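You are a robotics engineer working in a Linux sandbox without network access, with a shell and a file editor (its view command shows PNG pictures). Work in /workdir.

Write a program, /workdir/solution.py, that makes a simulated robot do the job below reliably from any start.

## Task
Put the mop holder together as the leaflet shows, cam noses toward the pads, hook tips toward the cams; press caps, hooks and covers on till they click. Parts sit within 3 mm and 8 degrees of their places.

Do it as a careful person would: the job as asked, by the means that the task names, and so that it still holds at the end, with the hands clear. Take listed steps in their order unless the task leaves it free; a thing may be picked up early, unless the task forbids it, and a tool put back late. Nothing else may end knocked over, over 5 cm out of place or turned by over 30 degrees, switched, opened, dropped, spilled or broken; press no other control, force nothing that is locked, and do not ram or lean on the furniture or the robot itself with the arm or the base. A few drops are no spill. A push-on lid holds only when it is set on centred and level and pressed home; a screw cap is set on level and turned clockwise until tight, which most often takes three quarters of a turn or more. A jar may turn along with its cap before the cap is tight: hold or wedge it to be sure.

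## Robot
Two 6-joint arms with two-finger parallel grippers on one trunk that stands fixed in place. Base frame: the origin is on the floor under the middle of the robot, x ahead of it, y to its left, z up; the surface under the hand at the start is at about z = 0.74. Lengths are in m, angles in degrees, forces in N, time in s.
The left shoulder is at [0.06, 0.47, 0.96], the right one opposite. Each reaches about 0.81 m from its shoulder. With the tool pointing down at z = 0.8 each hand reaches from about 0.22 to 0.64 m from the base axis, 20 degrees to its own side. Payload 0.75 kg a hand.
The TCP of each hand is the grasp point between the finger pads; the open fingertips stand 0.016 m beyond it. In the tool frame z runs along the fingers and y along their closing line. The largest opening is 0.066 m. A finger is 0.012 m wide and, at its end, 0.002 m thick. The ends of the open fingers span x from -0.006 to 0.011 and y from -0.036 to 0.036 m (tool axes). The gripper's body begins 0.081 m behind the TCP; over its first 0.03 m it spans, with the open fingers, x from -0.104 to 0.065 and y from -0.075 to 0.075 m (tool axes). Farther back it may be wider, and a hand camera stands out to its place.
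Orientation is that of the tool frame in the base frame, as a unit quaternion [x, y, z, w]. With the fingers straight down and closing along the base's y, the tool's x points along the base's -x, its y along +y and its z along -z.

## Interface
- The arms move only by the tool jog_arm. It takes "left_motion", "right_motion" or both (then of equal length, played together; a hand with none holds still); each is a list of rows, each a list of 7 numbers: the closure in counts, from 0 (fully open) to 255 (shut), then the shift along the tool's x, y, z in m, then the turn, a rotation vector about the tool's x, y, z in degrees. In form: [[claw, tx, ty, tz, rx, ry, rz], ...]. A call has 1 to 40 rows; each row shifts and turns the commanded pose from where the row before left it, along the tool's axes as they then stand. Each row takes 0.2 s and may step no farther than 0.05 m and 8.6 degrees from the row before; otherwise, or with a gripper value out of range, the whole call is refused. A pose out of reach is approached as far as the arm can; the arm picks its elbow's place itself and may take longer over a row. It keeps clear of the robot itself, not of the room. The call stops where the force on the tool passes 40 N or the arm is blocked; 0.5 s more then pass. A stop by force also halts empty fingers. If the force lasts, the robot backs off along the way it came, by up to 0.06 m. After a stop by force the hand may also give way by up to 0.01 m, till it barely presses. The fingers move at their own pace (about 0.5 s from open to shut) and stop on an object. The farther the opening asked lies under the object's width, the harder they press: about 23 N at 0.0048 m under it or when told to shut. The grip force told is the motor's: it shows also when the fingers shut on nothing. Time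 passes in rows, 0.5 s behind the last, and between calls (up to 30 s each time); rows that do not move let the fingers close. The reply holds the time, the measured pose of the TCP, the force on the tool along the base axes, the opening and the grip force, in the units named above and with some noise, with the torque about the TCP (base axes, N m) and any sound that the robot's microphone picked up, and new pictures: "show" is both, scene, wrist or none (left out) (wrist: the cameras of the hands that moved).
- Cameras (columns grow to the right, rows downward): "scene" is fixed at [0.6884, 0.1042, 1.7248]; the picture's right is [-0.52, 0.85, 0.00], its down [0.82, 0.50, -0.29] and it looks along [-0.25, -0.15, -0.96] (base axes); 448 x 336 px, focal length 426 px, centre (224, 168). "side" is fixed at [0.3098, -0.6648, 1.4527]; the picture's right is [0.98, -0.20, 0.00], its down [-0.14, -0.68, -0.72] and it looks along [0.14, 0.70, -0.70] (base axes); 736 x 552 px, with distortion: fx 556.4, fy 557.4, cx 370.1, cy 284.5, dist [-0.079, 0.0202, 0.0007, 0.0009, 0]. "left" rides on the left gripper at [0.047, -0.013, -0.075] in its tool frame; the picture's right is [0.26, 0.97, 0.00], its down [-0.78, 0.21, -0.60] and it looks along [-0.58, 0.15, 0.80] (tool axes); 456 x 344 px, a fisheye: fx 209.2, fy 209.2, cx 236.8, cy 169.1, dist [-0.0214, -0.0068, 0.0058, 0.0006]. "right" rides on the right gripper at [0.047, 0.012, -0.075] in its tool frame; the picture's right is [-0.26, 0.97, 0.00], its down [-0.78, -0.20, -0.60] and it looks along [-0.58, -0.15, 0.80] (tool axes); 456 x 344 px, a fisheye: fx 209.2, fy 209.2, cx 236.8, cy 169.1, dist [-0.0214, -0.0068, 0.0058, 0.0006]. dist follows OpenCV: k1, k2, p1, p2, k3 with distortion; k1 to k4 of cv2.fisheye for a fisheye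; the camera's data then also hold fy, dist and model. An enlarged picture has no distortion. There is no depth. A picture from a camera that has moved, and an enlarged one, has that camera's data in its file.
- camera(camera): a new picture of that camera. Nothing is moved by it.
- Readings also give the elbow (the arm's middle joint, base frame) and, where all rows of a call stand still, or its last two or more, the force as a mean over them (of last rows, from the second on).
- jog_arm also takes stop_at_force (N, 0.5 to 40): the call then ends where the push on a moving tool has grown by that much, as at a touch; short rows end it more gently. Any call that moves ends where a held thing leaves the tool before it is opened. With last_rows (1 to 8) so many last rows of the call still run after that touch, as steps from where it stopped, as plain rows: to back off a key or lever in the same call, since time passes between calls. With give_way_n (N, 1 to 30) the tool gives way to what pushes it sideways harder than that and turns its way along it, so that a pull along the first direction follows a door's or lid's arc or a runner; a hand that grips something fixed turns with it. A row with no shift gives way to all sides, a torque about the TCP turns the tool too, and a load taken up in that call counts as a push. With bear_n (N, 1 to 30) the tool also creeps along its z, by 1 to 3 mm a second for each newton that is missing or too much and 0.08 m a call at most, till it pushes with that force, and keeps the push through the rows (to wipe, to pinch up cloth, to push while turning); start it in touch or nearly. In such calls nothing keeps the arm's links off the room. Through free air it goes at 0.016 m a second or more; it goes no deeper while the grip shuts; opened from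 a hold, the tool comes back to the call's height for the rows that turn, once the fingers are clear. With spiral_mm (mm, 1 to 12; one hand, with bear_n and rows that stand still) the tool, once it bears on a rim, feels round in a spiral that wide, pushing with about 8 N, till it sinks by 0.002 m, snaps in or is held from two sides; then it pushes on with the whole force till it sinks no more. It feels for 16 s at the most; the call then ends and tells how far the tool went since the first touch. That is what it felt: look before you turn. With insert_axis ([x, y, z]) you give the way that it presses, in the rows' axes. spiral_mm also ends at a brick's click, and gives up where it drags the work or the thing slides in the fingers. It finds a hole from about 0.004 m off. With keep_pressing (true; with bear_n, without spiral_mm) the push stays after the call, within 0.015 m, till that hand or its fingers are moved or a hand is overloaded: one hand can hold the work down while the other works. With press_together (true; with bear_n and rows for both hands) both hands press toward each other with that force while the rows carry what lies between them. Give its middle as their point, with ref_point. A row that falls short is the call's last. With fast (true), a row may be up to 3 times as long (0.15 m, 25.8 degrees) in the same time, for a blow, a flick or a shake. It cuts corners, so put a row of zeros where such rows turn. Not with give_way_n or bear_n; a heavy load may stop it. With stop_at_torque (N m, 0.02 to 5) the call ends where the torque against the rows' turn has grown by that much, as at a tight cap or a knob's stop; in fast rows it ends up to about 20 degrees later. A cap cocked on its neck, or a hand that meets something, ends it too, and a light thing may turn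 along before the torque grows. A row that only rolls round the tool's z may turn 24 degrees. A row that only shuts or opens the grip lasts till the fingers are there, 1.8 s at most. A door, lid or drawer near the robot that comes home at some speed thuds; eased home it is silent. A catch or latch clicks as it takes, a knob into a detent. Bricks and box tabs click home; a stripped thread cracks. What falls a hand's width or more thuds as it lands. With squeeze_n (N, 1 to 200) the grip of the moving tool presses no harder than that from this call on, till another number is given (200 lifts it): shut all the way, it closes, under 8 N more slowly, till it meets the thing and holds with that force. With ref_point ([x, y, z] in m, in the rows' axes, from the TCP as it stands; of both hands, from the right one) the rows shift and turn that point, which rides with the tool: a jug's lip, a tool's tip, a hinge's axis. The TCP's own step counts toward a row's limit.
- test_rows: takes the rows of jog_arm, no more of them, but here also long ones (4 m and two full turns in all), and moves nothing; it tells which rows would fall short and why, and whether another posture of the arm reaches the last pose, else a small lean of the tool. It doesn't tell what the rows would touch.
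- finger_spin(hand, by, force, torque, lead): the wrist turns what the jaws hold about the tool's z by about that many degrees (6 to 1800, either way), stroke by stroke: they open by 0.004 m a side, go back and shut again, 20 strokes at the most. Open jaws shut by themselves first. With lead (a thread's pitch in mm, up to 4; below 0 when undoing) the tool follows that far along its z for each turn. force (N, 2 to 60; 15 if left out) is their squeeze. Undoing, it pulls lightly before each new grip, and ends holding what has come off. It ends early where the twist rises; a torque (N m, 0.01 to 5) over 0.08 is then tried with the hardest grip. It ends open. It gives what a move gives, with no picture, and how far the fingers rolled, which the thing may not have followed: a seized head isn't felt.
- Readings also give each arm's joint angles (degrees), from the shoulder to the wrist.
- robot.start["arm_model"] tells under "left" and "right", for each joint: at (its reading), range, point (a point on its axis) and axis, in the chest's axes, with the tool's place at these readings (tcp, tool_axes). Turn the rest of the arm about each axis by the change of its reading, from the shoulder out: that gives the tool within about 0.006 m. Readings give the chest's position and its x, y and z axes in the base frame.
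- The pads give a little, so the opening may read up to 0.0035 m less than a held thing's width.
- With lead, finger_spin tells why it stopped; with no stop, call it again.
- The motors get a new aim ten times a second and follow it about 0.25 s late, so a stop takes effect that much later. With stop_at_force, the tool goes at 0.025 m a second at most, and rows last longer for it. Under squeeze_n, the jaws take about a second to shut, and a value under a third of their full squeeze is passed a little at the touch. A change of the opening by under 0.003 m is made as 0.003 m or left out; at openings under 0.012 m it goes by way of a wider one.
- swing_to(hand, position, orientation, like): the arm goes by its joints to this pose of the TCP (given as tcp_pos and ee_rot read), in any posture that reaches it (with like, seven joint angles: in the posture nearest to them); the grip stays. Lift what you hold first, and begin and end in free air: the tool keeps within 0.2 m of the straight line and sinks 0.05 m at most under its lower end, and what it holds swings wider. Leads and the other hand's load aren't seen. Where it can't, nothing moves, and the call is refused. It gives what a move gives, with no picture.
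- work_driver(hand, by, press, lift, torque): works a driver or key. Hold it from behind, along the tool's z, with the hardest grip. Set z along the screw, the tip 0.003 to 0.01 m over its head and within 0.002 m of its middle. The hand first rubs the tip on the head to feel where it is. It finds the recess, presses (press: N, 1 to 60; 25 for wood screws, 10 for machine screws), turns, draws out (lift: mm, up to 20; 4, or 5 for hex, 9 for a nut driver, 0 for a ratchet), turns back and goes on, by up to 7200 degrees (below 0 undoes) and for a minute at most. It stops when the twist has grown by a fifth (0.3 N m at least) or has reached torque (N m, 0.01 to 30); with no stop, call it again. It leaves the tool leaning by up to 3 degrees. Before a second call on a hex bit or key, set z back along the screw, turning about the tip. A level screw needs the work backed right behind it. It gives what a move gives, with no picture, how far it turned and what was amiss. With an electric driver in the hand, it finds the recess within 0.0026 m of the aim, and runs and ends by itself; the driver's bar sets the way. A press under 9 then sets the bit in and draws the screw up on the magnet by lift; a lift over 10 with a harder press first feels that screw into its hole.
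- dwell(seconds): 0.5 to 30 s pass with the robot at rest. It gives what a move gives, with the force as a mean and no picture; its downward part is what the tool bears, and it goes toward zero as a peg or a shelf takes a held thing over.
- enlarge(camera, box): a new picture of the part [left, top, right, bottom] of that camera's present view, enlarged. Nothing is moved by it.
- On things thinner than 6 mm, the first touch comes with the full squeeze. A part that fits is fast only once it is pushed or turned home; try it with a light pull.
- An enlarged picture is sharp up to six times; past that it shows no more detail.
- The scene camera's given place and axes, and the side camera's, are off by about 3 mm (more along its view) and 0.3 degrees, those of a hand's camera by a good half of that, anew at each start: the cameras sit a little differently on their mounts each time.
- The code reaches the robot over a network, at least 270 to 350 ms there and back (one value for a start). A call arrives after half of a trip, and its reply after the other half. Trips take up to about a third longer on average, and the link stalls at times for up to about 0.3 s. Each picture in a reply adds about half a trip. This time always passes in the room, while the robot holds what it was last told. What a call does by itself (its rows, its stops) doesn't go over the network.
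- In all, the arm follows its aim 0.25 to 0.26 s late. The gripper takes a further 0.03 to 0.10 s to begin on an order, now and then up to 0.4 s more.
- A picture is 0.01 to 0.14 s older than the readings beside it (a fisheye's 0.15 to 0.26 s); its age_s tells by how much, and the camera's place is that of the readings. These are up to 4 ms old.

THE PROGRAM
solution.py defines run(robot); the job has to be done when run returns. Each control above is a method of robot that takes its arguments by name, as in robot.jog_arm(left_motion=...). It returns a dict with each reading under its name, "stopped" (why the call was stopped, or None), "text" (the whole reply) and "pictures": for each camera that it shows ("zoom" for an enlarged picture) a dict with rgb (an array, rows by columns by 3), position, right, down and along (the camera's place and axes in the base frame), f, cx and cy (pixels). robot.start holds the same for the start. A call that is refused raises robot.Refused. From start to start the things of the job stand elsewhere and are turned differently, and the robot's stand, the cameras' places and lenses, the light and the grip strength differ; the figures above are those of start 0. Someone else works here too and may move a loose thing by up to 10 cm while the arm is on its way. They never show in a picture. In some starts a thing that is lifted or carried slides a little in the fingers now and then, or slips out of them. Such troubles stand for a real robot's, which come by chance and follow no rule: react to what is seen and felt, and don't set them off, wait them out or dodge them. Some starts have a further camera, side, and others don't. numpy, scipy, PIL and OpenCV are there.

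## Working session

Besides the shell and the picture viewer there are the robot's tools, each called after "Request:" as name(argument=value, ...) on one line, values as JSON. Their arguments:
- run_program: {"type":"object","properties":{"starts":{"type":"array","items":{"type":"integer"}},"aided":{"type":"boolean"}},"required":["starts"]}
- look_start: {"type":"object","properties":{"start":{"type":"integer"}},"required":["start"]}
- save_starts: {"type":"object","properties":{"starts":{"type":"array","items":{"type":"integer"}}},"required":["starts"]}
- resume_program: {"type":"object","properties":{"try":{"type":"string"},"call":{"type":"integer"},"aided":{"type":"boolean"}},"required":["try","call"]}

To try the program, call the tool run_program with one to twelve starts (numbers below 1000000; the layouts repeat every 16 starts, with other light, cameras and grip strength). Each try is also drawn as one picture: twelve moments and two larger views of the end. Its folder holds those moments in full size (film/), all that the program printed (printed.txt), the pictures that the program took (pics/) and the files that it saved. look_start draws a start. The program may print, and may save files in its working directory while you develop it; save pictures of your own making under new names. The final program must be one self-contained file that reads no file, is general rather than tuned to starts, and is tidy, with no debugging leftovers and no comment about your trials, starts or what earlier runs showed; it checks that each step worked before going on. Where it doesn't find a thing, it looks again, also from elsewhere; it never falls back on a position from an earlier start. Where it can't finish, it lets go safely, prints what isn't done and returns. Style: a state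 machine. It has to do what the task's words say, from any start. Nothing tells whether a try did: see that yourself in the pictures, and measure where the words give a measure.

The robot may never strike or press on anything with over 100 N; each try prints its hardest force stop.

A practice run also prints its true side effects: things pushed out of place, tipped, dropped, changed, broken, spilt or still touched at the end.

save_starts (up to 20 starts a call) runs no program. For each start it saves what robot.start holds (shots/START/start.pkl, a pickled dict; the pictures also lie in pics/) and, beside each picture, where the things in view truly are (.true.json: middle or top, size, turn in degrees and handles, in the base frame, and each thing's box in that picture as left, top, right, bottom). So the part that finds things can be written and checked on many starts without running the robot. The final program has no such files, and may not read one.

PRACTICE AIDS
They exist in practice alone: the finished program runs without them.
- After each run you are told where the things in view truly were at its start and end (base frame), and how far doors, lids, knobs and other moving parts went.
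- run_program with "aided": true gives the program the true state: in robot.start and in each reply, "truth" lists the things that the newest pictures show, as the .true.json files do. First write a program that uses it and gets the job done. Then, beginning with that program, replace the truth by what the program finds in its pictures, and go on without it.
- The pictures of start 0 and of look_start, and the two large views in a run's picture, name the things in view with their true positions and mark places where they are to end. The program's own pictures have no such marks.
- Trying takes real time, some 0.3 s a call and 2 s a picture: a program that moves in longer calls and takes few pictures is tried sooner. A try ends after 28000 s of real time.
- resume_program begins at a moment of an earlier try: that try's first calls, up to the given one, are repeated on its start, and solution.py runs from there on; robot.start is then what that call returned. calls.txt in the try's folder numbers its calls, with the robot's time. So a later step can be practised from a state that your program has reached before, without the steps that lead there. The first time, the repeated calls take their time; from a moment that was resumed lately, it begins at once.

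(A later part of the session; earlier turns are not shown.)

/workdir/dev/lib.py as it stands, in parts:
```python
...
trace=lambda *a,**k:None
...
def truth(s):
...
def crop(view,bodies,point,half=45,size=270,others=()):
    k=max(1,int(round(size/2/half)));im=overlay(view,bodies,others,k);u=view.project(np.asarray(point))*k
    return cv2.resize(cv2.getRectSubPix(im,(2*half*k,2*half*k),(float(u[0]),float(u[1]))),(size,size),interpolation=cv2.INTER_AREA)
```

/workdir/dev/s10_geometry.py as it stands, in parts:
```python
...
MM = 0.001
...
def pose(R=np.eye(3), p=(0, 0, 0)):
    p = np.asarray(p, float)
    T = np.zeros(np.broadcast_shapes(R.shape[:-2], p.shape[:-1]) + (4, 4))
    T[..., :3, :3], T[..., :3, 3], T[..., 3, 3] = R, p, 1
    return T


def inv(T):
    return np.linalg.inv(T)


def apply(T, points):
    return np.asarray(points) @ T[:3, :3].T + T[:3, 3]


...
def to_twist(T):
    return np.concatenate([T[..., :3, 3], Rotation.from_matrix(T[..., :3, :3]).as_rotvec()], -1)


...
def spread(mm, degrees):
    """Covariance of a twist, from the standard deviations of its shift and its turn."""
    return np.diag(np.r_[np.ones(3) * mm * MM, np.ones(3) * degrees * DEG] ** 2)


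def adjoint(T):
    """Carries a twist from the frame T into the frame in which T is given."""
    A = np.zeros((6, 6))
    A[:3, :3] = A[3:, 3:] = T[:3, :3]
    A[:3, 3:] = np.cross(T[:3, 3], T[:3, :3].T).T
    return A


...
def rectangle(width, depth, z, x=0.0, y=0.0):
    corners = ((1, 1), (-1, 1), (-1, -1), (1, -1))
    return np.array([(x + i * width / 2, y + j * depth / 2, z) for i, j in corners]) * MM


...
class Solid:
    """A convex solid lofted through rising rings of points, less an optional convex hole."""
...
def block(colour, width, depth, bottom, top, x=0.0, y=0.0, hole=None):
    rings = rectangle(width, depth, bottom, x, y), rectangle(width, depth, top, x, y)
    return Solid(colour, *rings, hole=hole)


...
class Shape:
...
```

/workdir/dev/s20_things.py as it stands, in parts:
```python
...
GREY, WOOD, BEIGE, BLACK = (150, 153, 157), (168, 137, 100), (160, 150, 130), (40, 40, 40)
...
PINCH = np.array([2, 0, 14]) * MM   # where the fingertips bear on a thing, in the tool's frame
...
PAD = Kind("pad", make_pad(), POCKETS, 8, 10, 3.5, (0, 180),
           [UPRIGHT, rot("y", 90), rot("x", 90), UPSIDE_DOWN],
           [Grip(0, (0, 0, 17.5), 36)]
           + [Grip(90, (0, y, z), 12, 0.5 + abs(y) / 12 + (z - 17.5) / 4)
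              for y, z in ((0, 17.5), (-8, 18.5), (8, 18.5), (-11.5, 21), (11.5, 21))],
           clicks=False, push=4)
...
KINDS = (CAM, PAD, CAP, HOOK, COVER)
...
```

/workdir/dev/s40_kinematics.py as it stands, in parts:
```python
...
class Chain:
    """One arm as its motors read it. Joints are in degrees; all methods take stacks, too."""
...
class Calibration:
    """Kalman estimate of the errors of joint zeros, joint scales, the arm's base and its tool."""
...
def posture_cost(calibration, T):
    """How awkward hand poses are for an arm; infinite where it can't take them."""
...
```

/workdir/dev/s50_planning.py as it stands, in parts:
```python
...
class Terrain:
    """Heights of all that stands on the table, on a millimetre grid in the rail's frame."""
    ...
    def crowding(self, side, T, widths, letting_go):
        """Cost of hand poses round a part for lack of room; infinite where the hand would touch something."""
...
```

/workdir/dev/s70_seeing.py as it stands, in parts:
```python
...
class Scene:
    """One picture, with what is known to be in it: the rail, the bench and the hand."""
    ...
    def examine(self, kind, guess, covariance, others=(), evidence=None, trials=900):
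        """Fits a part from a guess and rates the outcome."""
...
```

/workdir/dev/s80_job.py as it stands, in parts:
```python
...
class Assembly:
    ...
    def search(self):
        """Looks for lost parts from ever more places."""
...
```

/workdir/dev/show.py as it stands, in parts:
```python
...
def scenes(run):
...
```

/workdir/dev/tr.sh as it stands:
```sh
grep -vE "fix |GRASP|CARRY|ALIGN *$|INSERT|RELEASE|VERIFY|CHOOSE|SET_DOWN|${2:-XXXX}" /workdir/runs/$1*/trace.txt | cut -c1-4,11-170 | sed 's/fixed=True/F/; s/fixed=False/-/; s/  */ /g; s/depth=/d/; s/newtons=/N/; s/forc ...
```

```bash
cd /workdir && ls runs | tail -8 && ls runs/014* | head -30 && cat dev/show.py && cat dev/p1.py && cat dev/lib.py | head -60; ls shots | head -40
```

```text
009_start32
010_start32
011_start32
012_start32
013_start32
014_start33
014_start34
014_start40
runs/014_start33:
calls.txt
film
film.png
log.pkl
pics
printed.txt
solution.py
trace.txt

runs/014_start34:
calls.txt
film
film.png
log.pkl
pics
printed.txt
solution.py
trace.txt

runs/014_start40:
calls.txt
film
film.png
log.pkl
pics
printed.txt
solution.py
trace.txt
from lib import *
def scenes(run):
    L=readlog(run);P={c:p for c,_,p in pics(L)};out={}
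    for e in L:
        if e['tag']=='look':
            v=View(P[e['call']],e['white']);v.T=e['hand']@e['mount'];e['view']=v;e['seen']=[];out[e['call']]=e
            e['hb']=[(finger_shape(e['gap']),e['hand']),(palm_shape(e['gap']),e['hand'])]
            K={k.name:k for k in KINDS};e['sb']=[(K[n].shape,T) for n,T in e['seated']];e['K']=K.get(e['kind'])
        if e['tag']=='seen' and e['call'] in out: out[e['call']]['seen'].append(({k.name:k for k in KINDS}[e['kind']],e['T'],e['what']))
    return out
if __name__=='__main__':
    S=scenes(sys.argv[1]);ims=[];half=int(os.environ.get('H',110));size=int(os.environ.get('S',280))
    for c in map(int,sys.argv[2:]):
        e=S[c];v=e['view']
        if os.environ.get('G'): v.rgb=255*(v.rgb/255)**0.6
        if e['seen']: k,T,_=e['seen'][0];ims.append(crop(v,[(k.shape,T) for k,T,_ in e['seen']],apply(T,k.shape.centre),half,size,e['hb']+[(RAIL,e['rail']),(BENCH,e['rail'])]))
        else: ims.append(cv2.resize(np.clip(v.rgb,0,255).astype(np.uint8),(size,size),interpolation=cv2.INTER_AREA))
        cv2.putText(ims[-1],str(c),(3,14),0,.5,(255,255,0))
    n=min(4,len(ims));ims+=[0*ims[0]]*(-len(ims)%n)
    cv2.imwrite('/tmp/a.png',np.vstack([np.hstack(ims[i:i+n]) for i in range(0,len(ims),n)])[...,::-1])
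from lib import *
class A:
    def __init__(s,side): s.side=side;s.chain=Chain(side,np.array([0.06,0.47 if side=='left' else -0.47,0.96]));s.calibration=Calibration(s.chain);s.failures=[]
arms=[A('left'),A('right')]
for s in map(int,sys.argv[1:]):
    rail,parts=truth(s);parts=[[k,T] for k,T,_ in parts];print('START',s,rail[:2,3]);t=time.time()
    for kind in KINDS:
        mine=sorted([p for p in parts if p[0] is kind],key=lambda p:-p[1][1,3])
        for p,pl in zip(mine,kind.places):
            seat=rail@pose(p=np.array([*pl,kind.level])*MM);o=''
            for leg in range(4):
                ter=Terrain(rail,[(q[0].shape,q[1]) for q in parts if q is not p])
                plan=Planner(arms,ter,kind,seat).from_table(p[1])
                if not plan: o+=' NONE';break
                H=plan.goal@plan.grasp;H0=p[1]@plan.grasp
                tl=lambda H:np.degrees(np.arctan2(-H[2,0],-H[2,2]))
                o+=' | %s c%.1f w%.0f tilt %.0f>%.0f'%(plan.arm.side[0],plan.cost,plan.width*1000,tl(H0),tl(H));p[1]=plan.goal
                if plan.final: o+=' q'+str(plan.arm.chain.joints(H).round().astype(int));break
            p[1]=seat;print('  ',kind.name,pl[0],o)
    print(time.time()-t)
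import glob,json,pickle,time,os,sys
trace=lambda *a,**k:None
for f in sorted(glob.glob('/workdir/dev/s[0-9]*_*.py')): exec(compile(open(f).read(),f,'exec'))
from util import load,save,montage
np.set_printoptions(precision=2,suppress=True,linewidth=200)
U=np.array([1000]*3+[1/DEG]*3)
NAMES={'grip cam':CAM,'grip pad':PAD,'cam cap':CAP,'tool hook':HOOK,'screw cover':COVER}
def truth(s):
    T={}
    for c in ['scene','side','left','right']:
        for x in json.load(open(f'/workdir/shots/{s}/pics/000_{c}.true.json'))['things']:
            if x['name'] in NAMES: T[(x['name'],tuple(x['centre']))]=x
    h=max([k[1] for k in T if k[0]=='tool hook'],key=lambda c:c[1])
    rail=pose(rot('z',-90),(h[0]+0.095,h[1]+0.18,0.749));out=[]
    for x in T.values():
        k=NAMES[x['name']];R=rot('z',x['yaw'])
        if x['tilt']>60: R=R@rot('y',90)
        out.append((k,pose(R,x['centre']-R@k.shape.centre),x))
    return rail,out
def overlay(view,bodies,others=(),k=2):
    im=cv2.resize(np.clip(view.rgb,0,255).astype(np.uint8),None,fx=k,fy=k,interpolation=cv2.INTER_CUBIC)
    for i,(s,T) in enumerate(bodies):
        e=visible_edges(view,s,T,list(others)+[b for j,b in enumerate(bodies) if j!=i],5)
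        for p in e.pixels: cv2.circle(im,tuple(((p*k+(k-1)/2)*16).round().astype(int)),10,(255,0,255) if s is RAIL else (0,255,255),-1,cv2.LINE_AA,4)
    return im
def readlog(run):
    d=glob.glob(f'/workdir/runs/{run}*')[0]
    L=pickle.load(open(d+'/log.pkl','rb'))
    return L
def pic(p):
    p=dict(p);p['rgb']=cv2.imdecode(p['rgb'],1);return p
def pics(L): return [(e['call'],c,pic(p)) for e in L if 'r' in e for c,p in e['r']['pictures'].items()]
def mkview(rgb,T,focal,middle):
    v=View(dict(rgb=rgb,right=T[:3,0],down=T[:3,1],along=T[:3,2],position=T[:3,3],f=focal[0],cx=middle[0]+.5,cy=middle[1]+.5));return v
def crop(view,bodies,point,half=45,size=270,others=()):
    k=max(1,int(round(size/2/half)));im=overlay(view,bodies,others,k);u=view.project(np.asarray(point))*k
    return cv2.resize(cv2.getRectSubPix(im,(2*half*k,2*half*k),(float(u[0]),float(u[1]))),(size,size),interpolation=cv2.INTER_AREA)
0
1
10
11
12
13
14
15
2
3
4
5
6
7
8
9
```

View /workdir/start0/pics/000_side.png

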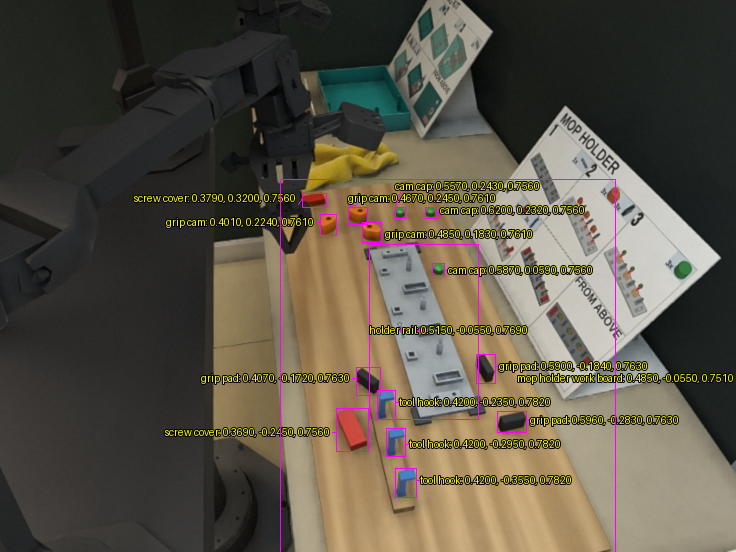

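```bash
cd /workdir/dev && for r in 014_start33 014_start34 014_start40; do echo == $r; awk '/APPROACH/{p=($4=="pad")} /INSPECT/{p=1} p' ../runs/$r/trace.txt | grep -E "APPROACH|held|review kind=pad|hover|MISS|grip" | cut -c1-4,11-150 | sed 's/fixed=True/F/; s/fixed=False/-/; s/  */ /g' | head -42; done
```

```text
== 014_start33
 236 APPROACH pad at [246. 51. 13.] -> -67 right c11.5 w36 tilt 40>40 q[ 37. 64. 45. 39. 51. -73.]
 239 hover o0.95 s1.00 v0.99 cha=[0.0 0.0 0.4 -0.1 0.8 2.7] -
 246 grip gap=33.4 width=36.0
 248 held o0.90 s0.85 v0.86 cha=[0.2 -0.8 -1.0 0.3 -2.6 -0.6] F rival=0.01
 252 held o0.94 s0.83 v0.76 cha=[0.1 0.0 -0.1 -0.1 0.2 0.0] F rival=0.01
 254 held o0.91 s0.84 v0.78 cha=[0.0 -0.0 -0.2 -0.1 -0.2 -0.1] F rival=-0.01
 267 review kind=pad o0.83 s0.95 v0.81 misfit=[0.6 0.4 0.7 0.2] rival=0.02
 267 APPROACH pad at [220. 125. 14.] -> 33 right c5.7 w36 tilt 16>15 q[ 36. 57. 51. 12. 63. -59.]
 270 hover o0.97 s1.00 v1.00 cha=[-0.5 0.7 -0.4 -0.2 -0.1 0.1] -
 277 grip gap=33.4 width=36.0
 279 held o0.97 s0.80 v0.84 cha=[-0.4 -0.7 0.6 -0.8 -0.4 -0.1] - rival=0.06
 283 held o0.96 s0.65 v0.84 cha=[-1.1 0.1 1.7 -0.8 2.3 -0.5] F rival=0.02
 285 held o0.87 s0.71 v0.85 cha=[-0.3 -0.1 0.3 -0.4 0.7 -0.1] F rival=-0.01
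 298 review kind=pad o0.86 s0.90 v0.88 misfit=[0.4 0.3 0.2 0.4] rival=-0.00
 298 APPROACH pad at [338. 61. 14.] -> 133 right c5.2 w36 tilt -1>0 q[ 32. 50. 63. -1. 65. -58.]
 301 hover o0.97 s0.91 v0.99 cha=[1.3 -0.3 -0.2 -0.1 -0.9 0.2] -
 308 grip gap=33.4 width=36.0
 310 held o0.98 s0.79 v0.82 cha=[-0.3 0.7 0.8 0.9 0.8 0.9] - rival=0.00
 314 held o0.86 s0.77 v0.82 cha=[0.1 0.0 -0.2 0.0 0.1 -0.0] F rival=-0.01
 316 held o0.85 s0.71 v0.84 cha=[-1.2 -0.8 2.2 0.3 1.9 0.2] F rival=-0.01
 329 review kind=pad o0.93 s0.82 v0.95 misfit=[0.2 0.1 0.3 0.1] rival=0.02
 333 review kind=pad o0.88 s0.97 v0.87 misfit=[0.2 0.7 0.3 0.2] rival=-0.00
 333 review kind=pad o0.75 s1.00 v0.87 misfit=[0.2 0.7 0.2 0.2] rival=-0.00
 339 review kind=pad o0.75 s0.86 v0.87 misfit=[0.2 0.6 0.1 0.1] rival=0.00
 475 review kind=pad o0.75 s0.85 v0.88 misfit=[0.2 0.6 0.2 0.2] rival=0.01
 481 review kind=pad o0.88 s0.97 v0.88 misfit=[0.2 0.8 0.2 0.1] rival=0.00
 481 review kind=pad o0.76 s0.97 v0.85 misfit=[0.2 0.6 0.0 0.1] rival=0.00
== 014_start34
 225 APPROACH pad at [ 203. -183. 13.] -> -67 STOPOVER right c19.4 w36 tilt 0>0 q[ 48. 51. 62. 4. 67. -27.]
 228 hover o0.98 s0.88 v0.99 cha=[-0.7 -0.8 0.1 0.1 -0.4 0.2] -
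 235 grip gap=33.4 width=36.0
 237 held o0.98 s0.81 v0.81 cha=[-0.6 -0.8 1.1 -2.7 0.2 -1.3] - rival=0.02
 241 held o0.99 s0.82 v0.82 cha=[-0.2 0.0 0.4 -0.2 0.3 -0.2] - rival=0.00
 247 APPROACH pad at [ -0. -150. 14.] -> -67 left c14.4 w12 tilt -45>-45 q[ 52. 65. 46. -45. 47. -101.]
 253 hover o0.95 s0.86 v0.99 cha=[-0.7 0.7 1.1 -0.1 -0.1 -2.1] -
 260 grip gap=10.4 width=12.0
 262 held o0.90 s0.85 v0.79 cha=[-3.4 1.7 13.1 2.6 10.3 0.3] F rival=0.11
 266 held o0.93 s0.88 v0.79 cha=[-0.3 0.1 0.5 0.1 0.7 -0.1] F rival=0.03
 268 held o0.84 s0.72 v0.78 cha=[-0.2 0.1 0.5 -0.0 -2.0 0.4] F rival=0.04
 281 review kind=pad o0.78 s0.81 v0.98 misfit=[2.5 10.2 12.6 0.1] rival=0.06
 281 APPROACH pad at [-69. 9. 32.] -> -67 left c16.3 w12 tilt -51>-40 q[ 51. 65. 43. -37. 50. -109.]
 284 hover o0.74 s0.91 v0.96 cha=[-1.7 1.4 -7.8 -0.6 6.0 -0.3] F
 291 grip gap=10.4 width=12.0
 293 held o0.84 s0.71 v0.81 cha=[0.6 1.8 1.8 2.9 -1.1 1.0] F rival=0.08
 297 held o0.86 s0.72 v0.81 cha=[-0.5 0.1 1.2 0.1 0.9 -0.2] F rival=0.04
 299 held o0.85 s0.75 v0.80 cha=[-0.3 0.1 0.2 -0.0 -2.3 0.0] F rival=0.00
 312 review kind=pad o0.74 s0.72 v0.97 misfit=[1.2 2.0 1.7 2.6] rival=0.01
 312 APPROACH pad at [235. -14. 13.] -> 33 right c8.2 w12 tilt -25>-25 q[ 40. 59. 50. -17. 54. -125.]
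 318 hover o0.97 s0.66 v0.99 cha=[0.5 -0.9 -0.0 -0.0 -0.1 0.5] F
 325 grip gap=10.4 width=12.0
 327 held o0.92 s0.74 v0.70 cha=[-1.9 -0.8 0.3 -1.2 1.3 -0.3] F rival=0.03
 331 held o0.96 s0.46 v0.68 cha=[-0.7 0.8 0.2 -0.8 -5.1 0.8] F rival=0.06
 333 held o0.93 s0.70 v0.69 cha=[0.3 -0.8 -0.1 0.6 2.1 -1.1] F rival=0.02
 346 review kind=pad o0.96 s0.71 v1.00 misfit=[0.2 0.0 0.5 0.6] rival=0.01
== 014_start40
 200 APPROACH pad at [ 293. -168. 14.] -> 33 right c6.1 w12 tilt 10>10 q[41. 59. 46. -5. 68. 42.]
 206 hover o0.91 s0.88 v0.98 cha=[-2.2 0.5 0.1 -0.2 0.3 -0.2] -
 213 grip gap=10.6 width=12.0
 215 held o0.93 s0.66 v0.73 cha=[0.0 0.2 -0.0 1.3 -0.2 -0.3] - rival=-0.08
 219 held o0.81 s0.73 v0.73 cha=[0.0 0.0 0.0 -0.1 -0.2 0.0] F rival=0.00
 221 held o0.80 s0.71 v0.73 cha=[-0.0 0.0 0.0 -0.2 0.2 0.1] F rival=-0.00
 234 review kind=pad o0.82 s0.78 v0.96 misfit=[0.2 0.5 0.1 0.0] rival=0.01
 234 APPROACH pad at [23. 73. 13.] -> 133 right c8.3 w36 tilt 25>25 q[ 22. 45. 77. 31. 52. -86.]
 237 hover o0.97 s0.98 v0.98 cha=[-2.1 -3.2 -0.2 -0.2 0.5 -0.1] F
 244 grip gap=33.3 width=36.0
 246 held o0.92 s0.87 v0.85 cha=[0.3 -0.6 0.4 -0.1 -0.9 -0.0] F rival=-0.01
 250 held o0.90 s0.79 v0.86 cha=[-0.1 0.0 0.3 0.0 0.4 -0.1] F rival=0.02
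 252 held o0.94 s0.82 v0.85 cha=[0.1 -0.1 -0.3 -0.6 -0.3 -0.2] F rival=0.00
 265 review kind=pad o0.84 s0.93 v0.84 misfit=[0.6 0.7 0.3 0.5] rival=0.02
 269 APPROACH pad at [ 179. -226. 3.] -> -67 STOPOVER right c19.4 w36 tilt 11>-10 q[50. 58. 51. 11. 74. 67.]
 272 hover o0.89 s0.74 v0.97 cha=[-12.6 -1.0 2.5 3.5 11.0 49.9] -
 276 APPROACH pad at [ 179. -226. 2.] -> -67 STOPOVER right c19.4 w36 tilt 15>-5 q[52. 58. 51. 6. 74. 51.]
 279 hover o0.88 s0.94 v0.99 cha=[-0.2 0.6 0.0 -0.3 -0.5 2.8] -
 286 grip gap=33.3 width=36.0
 288 held o0.92 s0.81 v0.86 cha=[1.1 1.2 0.5 1.0 -1.5 0.3] - rival=0.01
 292 held o0.95 s0.77 v0.86 cha=[0.5 0.0 -0.1 -1.0 -5.3 -0.6] F rival=0.00
 298 APPROACH pad at [ -40. -130. 6.] -> -67 left c12.1 w36 tilt -45>45 q[ 33. 61. 54. 51. 49. -81.]
 304 hover o0.97 s0.99 v1.00 cha=[-0.5 -2.5 -1.6 0.3 -1.9 0.2] -
 311 grip gap=33.7 width=36.0
 313 held o0.94 s0.87 v0.86 cha=[0.9 0.6 -1.3 0.0 -1.4 0.7] F rival=0.01
 317 held o0.92 s0.82 v0.85 cha=[0.1 0.0 -0.3 0.5 -0.6 0.2] F rival=0.01
 319 held o0.92 s0.87 v0.83 cha=[-0.1 -0.0 0.1 0.1 0.1 0.1] F rival=-0.01
 326 MISS 
 328 held o0.82 s0.84 v0.86 cha=[-0.1 -0.0 0.1 0.2 0.1 -0.1] F rival=0.03
 330 held o0.91 s0.85 v0.83 cha=[0.1 0.0 -0.1 -0.1 0.2 -0.1] F rival=0.00
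 343 review kind=pad o0.88 s0.99 v0.79 misfit=[0.6 0.1 1.1 0.4] rival=-0.01
 347 review kind=pad o0.72 s0.94 v0.90 misfit=[0.1 0.4 0.3 0.5] rival=0.03
 353 review kind=pad o0.85 s0.94 v0.90 misfit=[0.1 0.1 0.1 0.2] rival=0.00
 353 review kind=pad o0.82 s1.00 v0.87 misfit=[0.2 0.6 0.3 0.1] rival=-0.02
 500 review kind=pad o0.73 s0.89 v0.88 misfit=[0.2 0.4 0.2 0.2] rival=0.03
 506 review kind=pad o0.86 s0.94 v0.89 misfit=[0.1 0.2 0.1 0.1] rival=0.01
 506 review kind=pad o0.79 s0.97 v0.89 misfit=[0.2 0.6 0.3 0.3] rival=0.00
 712 review kind=pad o0.86 s0.94 v0.88 misfit=[0.1 0.0 0.2 0.3] rival=-0.02
 712 review kind=pad o0.82 s1.00 v0.88 misfit=[0.1 0.0 0.1 0.2] rival=-0.01
 718 review kind=pad o0.74 s0.86 v0.90 misfit=[0.3 0.1 0.5 0.1] rival=0.05
```

```bash
cd /workdir/dev && G=1 H=120 S=300 python3 show.py 014_start34 262 293 312 331 && cp /tmp/a.png /tmp/b.png && G=1 H=120 S=300 python3 show.py 014_start40 219 250 234 347 && python3 -c "
import cv2,numpy as np
cv2.imwrite('/tmp/a.png',np.vstack([cv2.imread('/tmp/b.png'),cv2.imread('/tmp/a.png')]))"
```

```text
(no output)
```

View /tmp/a.png

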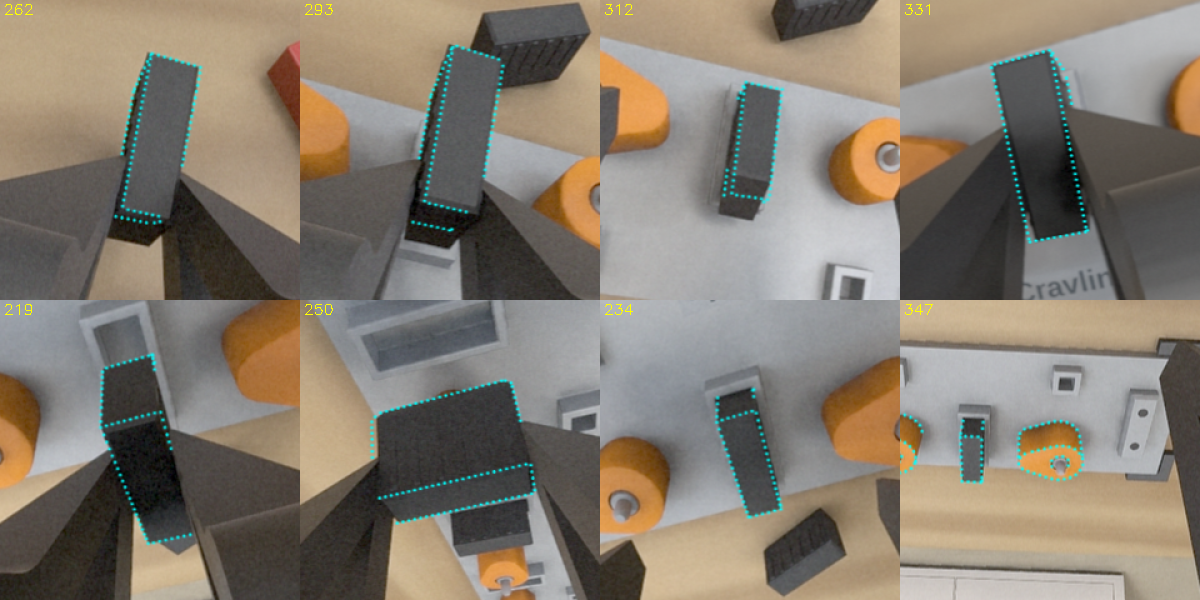

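```bash
cd /workdir/dev && for r in 013_start32 014_start33 014_start34 014_start40; do echo == $r; python3 - <<EOF
import re
k=None;first=False
for l in open('../runs/$r/trace.txt'):
    if 'APPROACH' in l: k=l.split()[3];first=True
    m=re.search(r'held .*cha=\[(.*?)\]',l)
    if m:
        v=list(map(float,m.group(1).split()))
        if max(map(abs,v[:3]))>(2.2 if first else 1.2) or max(map(abs,v[3:]))>(4 if first else 2.5): print(k,'1st' if first else 'later',' '.join(l.split()[:1]+l.split()[3:]))
        first=False
EOF
done | head -50
cat > h1.py <<'EOF'
from show import *
S=scenes('014_start34')
for c in (262,293,331):
    e=S[c];sc=Scene(e['view'],e['rail'],e['hb']);held=e['held'];k=e['K']
    A=adjoint(inv(held)@pose(p=PINCH))
    for d,tr in ((spread((1.5,.7,1.5),(1.5,3,1.5)),900),(spread((1.5,1.3,1.5),(2,3,2)),2000),(spread((3,1.3,3),(3,8,3)),3000),(spread((5,1,5),(4,18,4)),4000)):
        s=sc.examine(k,e['hand']@held,A@d@A.T,e['sb'],trials=tr)
        print(c,'o%.2f s%.2f v%.2f m%.2f'%(s.overlap,s.support,s.shown,s.merit),to_twist(pose(p=-PINCH)@inv(e['hand'])@s.T@inv(held)@pose(p=PINCH))*U)
EOF
python3 h1.py
```

```text
== 013_start32
== 014_start33
cam 1st 52 o0.95 s0.75 v0.91 cha=[-0.8 0.3 2.3 0.9 0.5 -0.1] fixed=False rival=0.00
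cam 1st 124 o0.96 s0.85 v0.97 cha=[-1.2 0.2 2.6 0.3 -0.1 -0.0] fixed=False rival=-0.00
pad later 283 o0.96 s0.65 v0.84 cha=[-1.1 0.1 1.7 -0.8 2.3 -0.5] fixed=True rival=0.02
pad later 316 o0.85 s0.71 v0.84 cha=[-1.2 -0.8 2.2 0.3 1.9 0.2] fixed=True rival=-0.01
hook later 592 o0.93 s0.72 v0.78 cha=[-0.4 -0.3 1.3 -0.1 -1.3 0.1] fixed=True rival=0.01
== 014_start34
pad 1st 262 o0.90 s0.85 v0.79 cha=[-3.4 1.7 13.1 2.6 10.3 0.3] fixed=True rival=0.11
pad later 331 o0.96 s0.46 v0.68 cha=[-0.7 0.8 0.2 -0.8 -5.1 0.8] fixed=True rival=0.06
== 014_start40
cam 1st 96 o0.96 s0.77 v0.88 cha=[-3.2 0.1 1.3 0.5 -0.4 0.2] fixed=False rival=0.02
cam 1st 121 o0.99 s0.82 v0.98 cha=[-0.8 -0.2 3.0 0.2 1.0 0.5] fixed=True rival=0.01
pad later 292 o0.95 s0.77 v0.86 cha=[0.5 0.0 -0.1 -1.0 -5.3 -0.6] fixed=True rival=0.00
262 o0.90 s0.65 v0.77 m1.42 [-0.07  0.95  1.62  1.33 -2.95 -1.64]
262 o0.91 s0.66 v0.76 m1.43 [-0.07  0.97  1.63  1.37 -2.95 -1.67]
262 o0.91 s0.69 v0.76 m1.44 [-0.09  0.98  1.7   1.37 -2.96 -1.7 ]
262 o0.90 s0.85 v0.79 m1.52 [-3.37  1.66 13.13  2.56 10.3   0.26]
293 o0.84 s0.71 v0.81 m1.40 [ 0.56  1.79  1.79  2.92 -1.08  0.98]
293 o0.84 s0.72 v0.81 m1.40 [ 0.45  1.84  2.1   3.01 -0.72  0.91]
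293 o0.87 s0.74 v0.76 m1.43 [ -0.     1.7   -1.05   2.18 -12.91   2.05]
293 o0.87 s0.81 v0.78 m1.48 [  4.17  -0.15  -8.44   0.14 -10.89   0.23]
331 o0.96 s0.46 v0.68 m1.36 [-0.68  0.8   0.21 -0.83 -5.12  0.8 ]
331 o0.96 s0.52 v0.68 m1.39 [-0.86  0.59  0.04 -1.18 -7.46  1.  ]
331 o0.95 s0.56 v0.64 m1.39 [ -0.84   0.27  -1.19  -2.01 -13.08   1.57]
331 o0.96 s0.58 v0.66 m1.42 [ -1.64   0.19   1.43  -2.53 -18.59  -0.67]Traceback (most recent call last):
  File "<stdin>", line 3, in <module>
FileNotFoundError: [Errno 2] No such file or directory: '../runs/013_start32/trace.txt'
```

```bash
cd /workdir/dev && cat > h2.py <<'EOF'
from show import *
S=scenes('014_start34');ims=[]
for c in (262,331):
    e=S[c];sc=Scene(e['view'],e['rail'],e['hb']);held=e['held'];k=e['K']
    A=adjoint(inv(held)@pose(p=PINCH))
    s=sc.examine(k,e['hand']@held,A@spread((1.5,.7,1.5),(1.5,3,1.5))@A.T,e['sb'])
    v=e['view'];v.rgb=255*(v.rgb/255)**0.5
    ims.append(crop(v,[(k.shape,s.T)],apply(s.T,k.shape.centre),90,500,e['hb'])[:,100:400])
    ims.append(crop(v,[],apply(s.T,k.shape.centre),90,500,e['hb'])[:,100:400])
cv2.imwrite('/tmp/a.png',np.hstack(ims)[...,::-1])
EOF
python3 h2.py
```

```text
(no output)
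```

View /tmp/a.png

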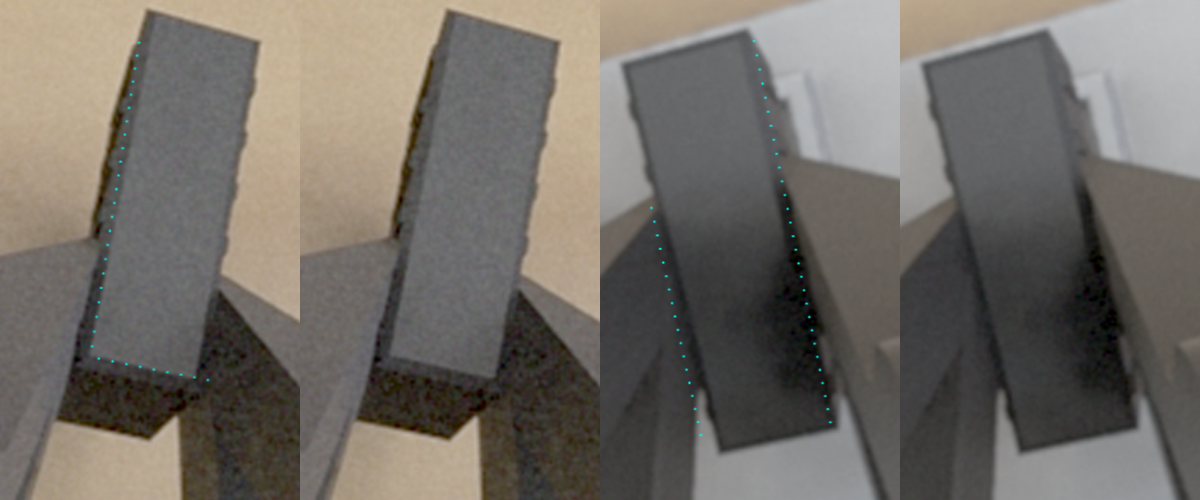

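```bash
cd /workdir/dev && cat > h3.py <<'EOF'
from show import *
def pad(top=(0,0),w=12,l=35.8,h=27.7,col=BLACK,rib=0):
    sizes=[(9,32.7,.3),(w,l,3.4)]+([(w,l,h-top[1]),(w-2*top[0],l-2*top[0],h)] if top[0] else [(w,l,h)])
    return Shape(Solid(col,*[rectangle(*s) for s in sizes]),*([block(col,w+2*rib,26,10,24)] if rib else []))
V=dict(cur=pad(),c88=pad((.8,.8),h=28),c815=pad((.8,1.5),h=28),c615=pad((.6,1.3),h=28),dark=pad(col=(8,8,8)),c815r=pad((.8,1.5),h=28,rib=.4),c1=pad((1,1.8),h=28))
D=[]
for r in ('014_start33','014_start34','014_start40'):
    for c,e in scenes(r).items():
        for k,T,w in e['seen']:
            if k is PAD and not (r[-2:]=='34' and 263<c<313):
                if w=='held' and c==262: T=e['hand']@e['held']
                D.append((w,c,Scene(e['view'],e['rail'],e['hb']),T,[b for b in e['sb'] if np.linalg.norm(b[1][:3,3]-T[:3,3])>.02]))
print(len(D))
for n,sh in V.items():
    PAD.shape=sh;R={}
    for w,c,sc,T,o in D:
        s=sc.examine(PAD,T,spread(1,1.5),o,trials=300);R.setdefault(w,[]).append((s.overlap,s.support))
        if c in(262,331) and w=='held': R[c]=[(s.overlap,s.support)]
    print(n,{w:np.mean(v,0).round(3).tolist() for w,v in R.items()})
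EOF
python3 h3.py; for k in cam pad cap hook cover; do grep -h "review kind=$k" ../runs/014*/trace.txt | python3 -c "
import sys,re,numpy as np
np.set_printoptions(precision=2,suppress=True)
A=np.array([[float(x) for x in re.findall(r'-?\d+\.\d+',l)] for l in sys.stdin])
print('$k',len(A),'p5',np.percentile(A[:,:3],5,0),'p50',np.percentile(A[:,3:],50,0),'p90',np.percentile(A[:,3:],90,0),'max',A[:,3:].max(0))"; done
```

```text
61
cur {'hover': [0.946, 0.894], 'held': [0.914, 0.779], 'review': [0.823, 0.927], 262: [0.902, 0.664], 331: [0.971, 0.582]}
c88 {'hover': [0.946, 0.879], 'held': [0.916, 0.767], 'review': [0.822, 0.903], 262: [0.931, 0.833], 331: [0.969, 0.565]}
c815 {'hover': [0.945, 0.853], 'held': [0.917, 0.738], 'review': [0.827, 0.912], 262: [0.902, 0.746], 331: [0.973, 0.558]}
c615 {'hover': [0.947, 0.898], 'held': [0.915, 0.742], 'review': [0.827, 0.92], 262: [0.914, 0.895], 331: [0.957, 0.589]}
dark {'hover': [0.934, 0.851], 'held': [0.912, 0.784], 'review': [0.822, 0.912], 262: [0.886, 0.655], 331: [0.939, 0.589]}
c815r {'hover': [0.945, 0.855], 'held': [0.916, 0.733], 'review': [0.827, 0.902], 262: [0.903, 0.747], 331: [0.971, 0.561]}
c1 {'hover': [0.944, 0.853], 'held': [0.918, 0.746], 'review': [0.826, 0.901], 262: [0.907, 0.835], 331: [0.976, 0.644]}
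cam 24 p5 [0.83 0.91 0.48] p50 [0.2  0.3  0.3  1.25 0.  ] p90 [0.57 0.6  0.5  3.5  0.01] max [0.8  0.7  0.6  4.1  0.04]
pad 24 p5 [0.73 0.73 0.81] p50 [0.2  0.45 0.25 0.2  0.01] p90 [0.6  0.77 0.98 0.5  0.03] max [ 2.5  10.2  12.6   2.6   0.06]
cover 1 p5 [0.99 0.97 1.  ] p50 [0.3 2.1 0.7 1.2 0. ] p90 [0.3 2.1 0.7 1.2 0. ] max [0.3 2.1 0.7 1.2 0. ]Traceback (most recent call last):
  File "<string>", line 5, in <module>
    print('cap',len(A),'p5',np.percentile(A[:,:3],5,0),'p50',np.percentile(A[:,3:],50,0),'p90',np.percentile(A[:,3:],90,0),'max',A[:,3:].max(0))
                                          ~^^^^^^
IndexError: too many indices for array: array is 1-dimensional, but 2 were indexed
Traceback (most recent call last):
  File "<string>", line 5, in <module>
    print('hook',len(A),'p5',np.percentile(A[:,:3],5,0),'p50',np.percentile(A[:,3:],50,0),'p90',np.percentile(A[:,3:],90,0),'max',A[:,3:].max(0))
                                           ~^^^^^^
IndexError: too many indices for array: array is 1-dimensional, but 2 were indexed
```

```bash
cd /workdir/dev && cat > d1.py <<'EOF'
from lib import *
class A:
    def __init__(s,side): s.side=side;s.chain=Chain(side,np.array([0.06,0.47 if side=='left' else -0.47,0.96]));s.calibration=Calibration(s.chain);s.failures=[]
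arms=[A('left'),A('right')]
def best(ter,kind,T):
    hands=T@kind.grasps;roll=np.abs(hands[:,2,1]);fit0=(hands[:,2,2]<-.45)&(roll<.45);b=np.inf
    for a in arms:
        c=np.full(len(hands),np.inf);c[fit0]=posture_cost(a.calibration,hands[fit0]);f=np.isfinite(c)
        if f.any(): c[f]+=ter.crowding(a.side,hands[f],kind.widths[f],False)
        b=min(b,c.min())
    return b
if __name__=='__main__':
  P=[]
  for s in range(16):
    rail,parts=truth(s);o=''
    for k,T,_ in parts:
        c=apply(T,k.shape.centre);P.append((*c[:2],min(np.hypot(c[0]-.06,c[1]-y) for y in(.47,-.47))))
        i=KINDS.index(k);later=[(q.shape,U_) for q,U_,_ in parts if KINDS.index(q)>=i and U_ is not T];allp=[(q.shape,U_) for q,U_,_ in parts if U_ is not T]
        seated=[(q.shape,rail@pose(p=np.array([*pl,q.level])*MM)) for q in KINDS[:i+1] for pl in q.places]
        a,b=best(Terrain(rail,allp),k,T),best(Terrain(rail,later+seated),k,T)
        if max(a,b)>5.5: o+=' %s%s %.1f>%.1f;'%(k.name,(apply(inv(rail),c)[:2]*1000).round().astype(int),a,b)
    print(s,rail[:2,3],o)
  P=np.array(P);print(np.sort(P[:,2])[-15:].round(3).tolist(),P[:,0].max(),np.hypot(P[:,0],P[:,1]).max())
EOF
python3 d1.py
```

```text
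0 [ 0.52 -0.05] 
1 [ 0.52 -0.05] 
2 [ 0.56 -0.05]  pad[-45  75] 8.0>inf;
3 [0.52 0.09] 
4 [ 0.56 -0.05] 
5 [ 0.52 -0.05]  pad[-43  79] 3.4>inf;
6 [0.52 0.04] 
7 [0.52 0.04] 
8 [ 0.52 -0.05] 
9 [0.46 0.04] 
10 [ 0.56 -0.05] 
11 [ 0.52 -0.05] 
12 [ 0.46 -0.1 ] 
13 [0.52 0.04] 
14 [ 0.46 -0.1 ] 
15 [ 0.52 -0.01] 
[0.63, 0.641, 0.646, 0.65, 0.655, 0.656, 0.657, 0.666, 0.668, 0.693, 0.698, 0.702, 0.704, 0.706, 0.74] 0.689 0.7602854727008796
```

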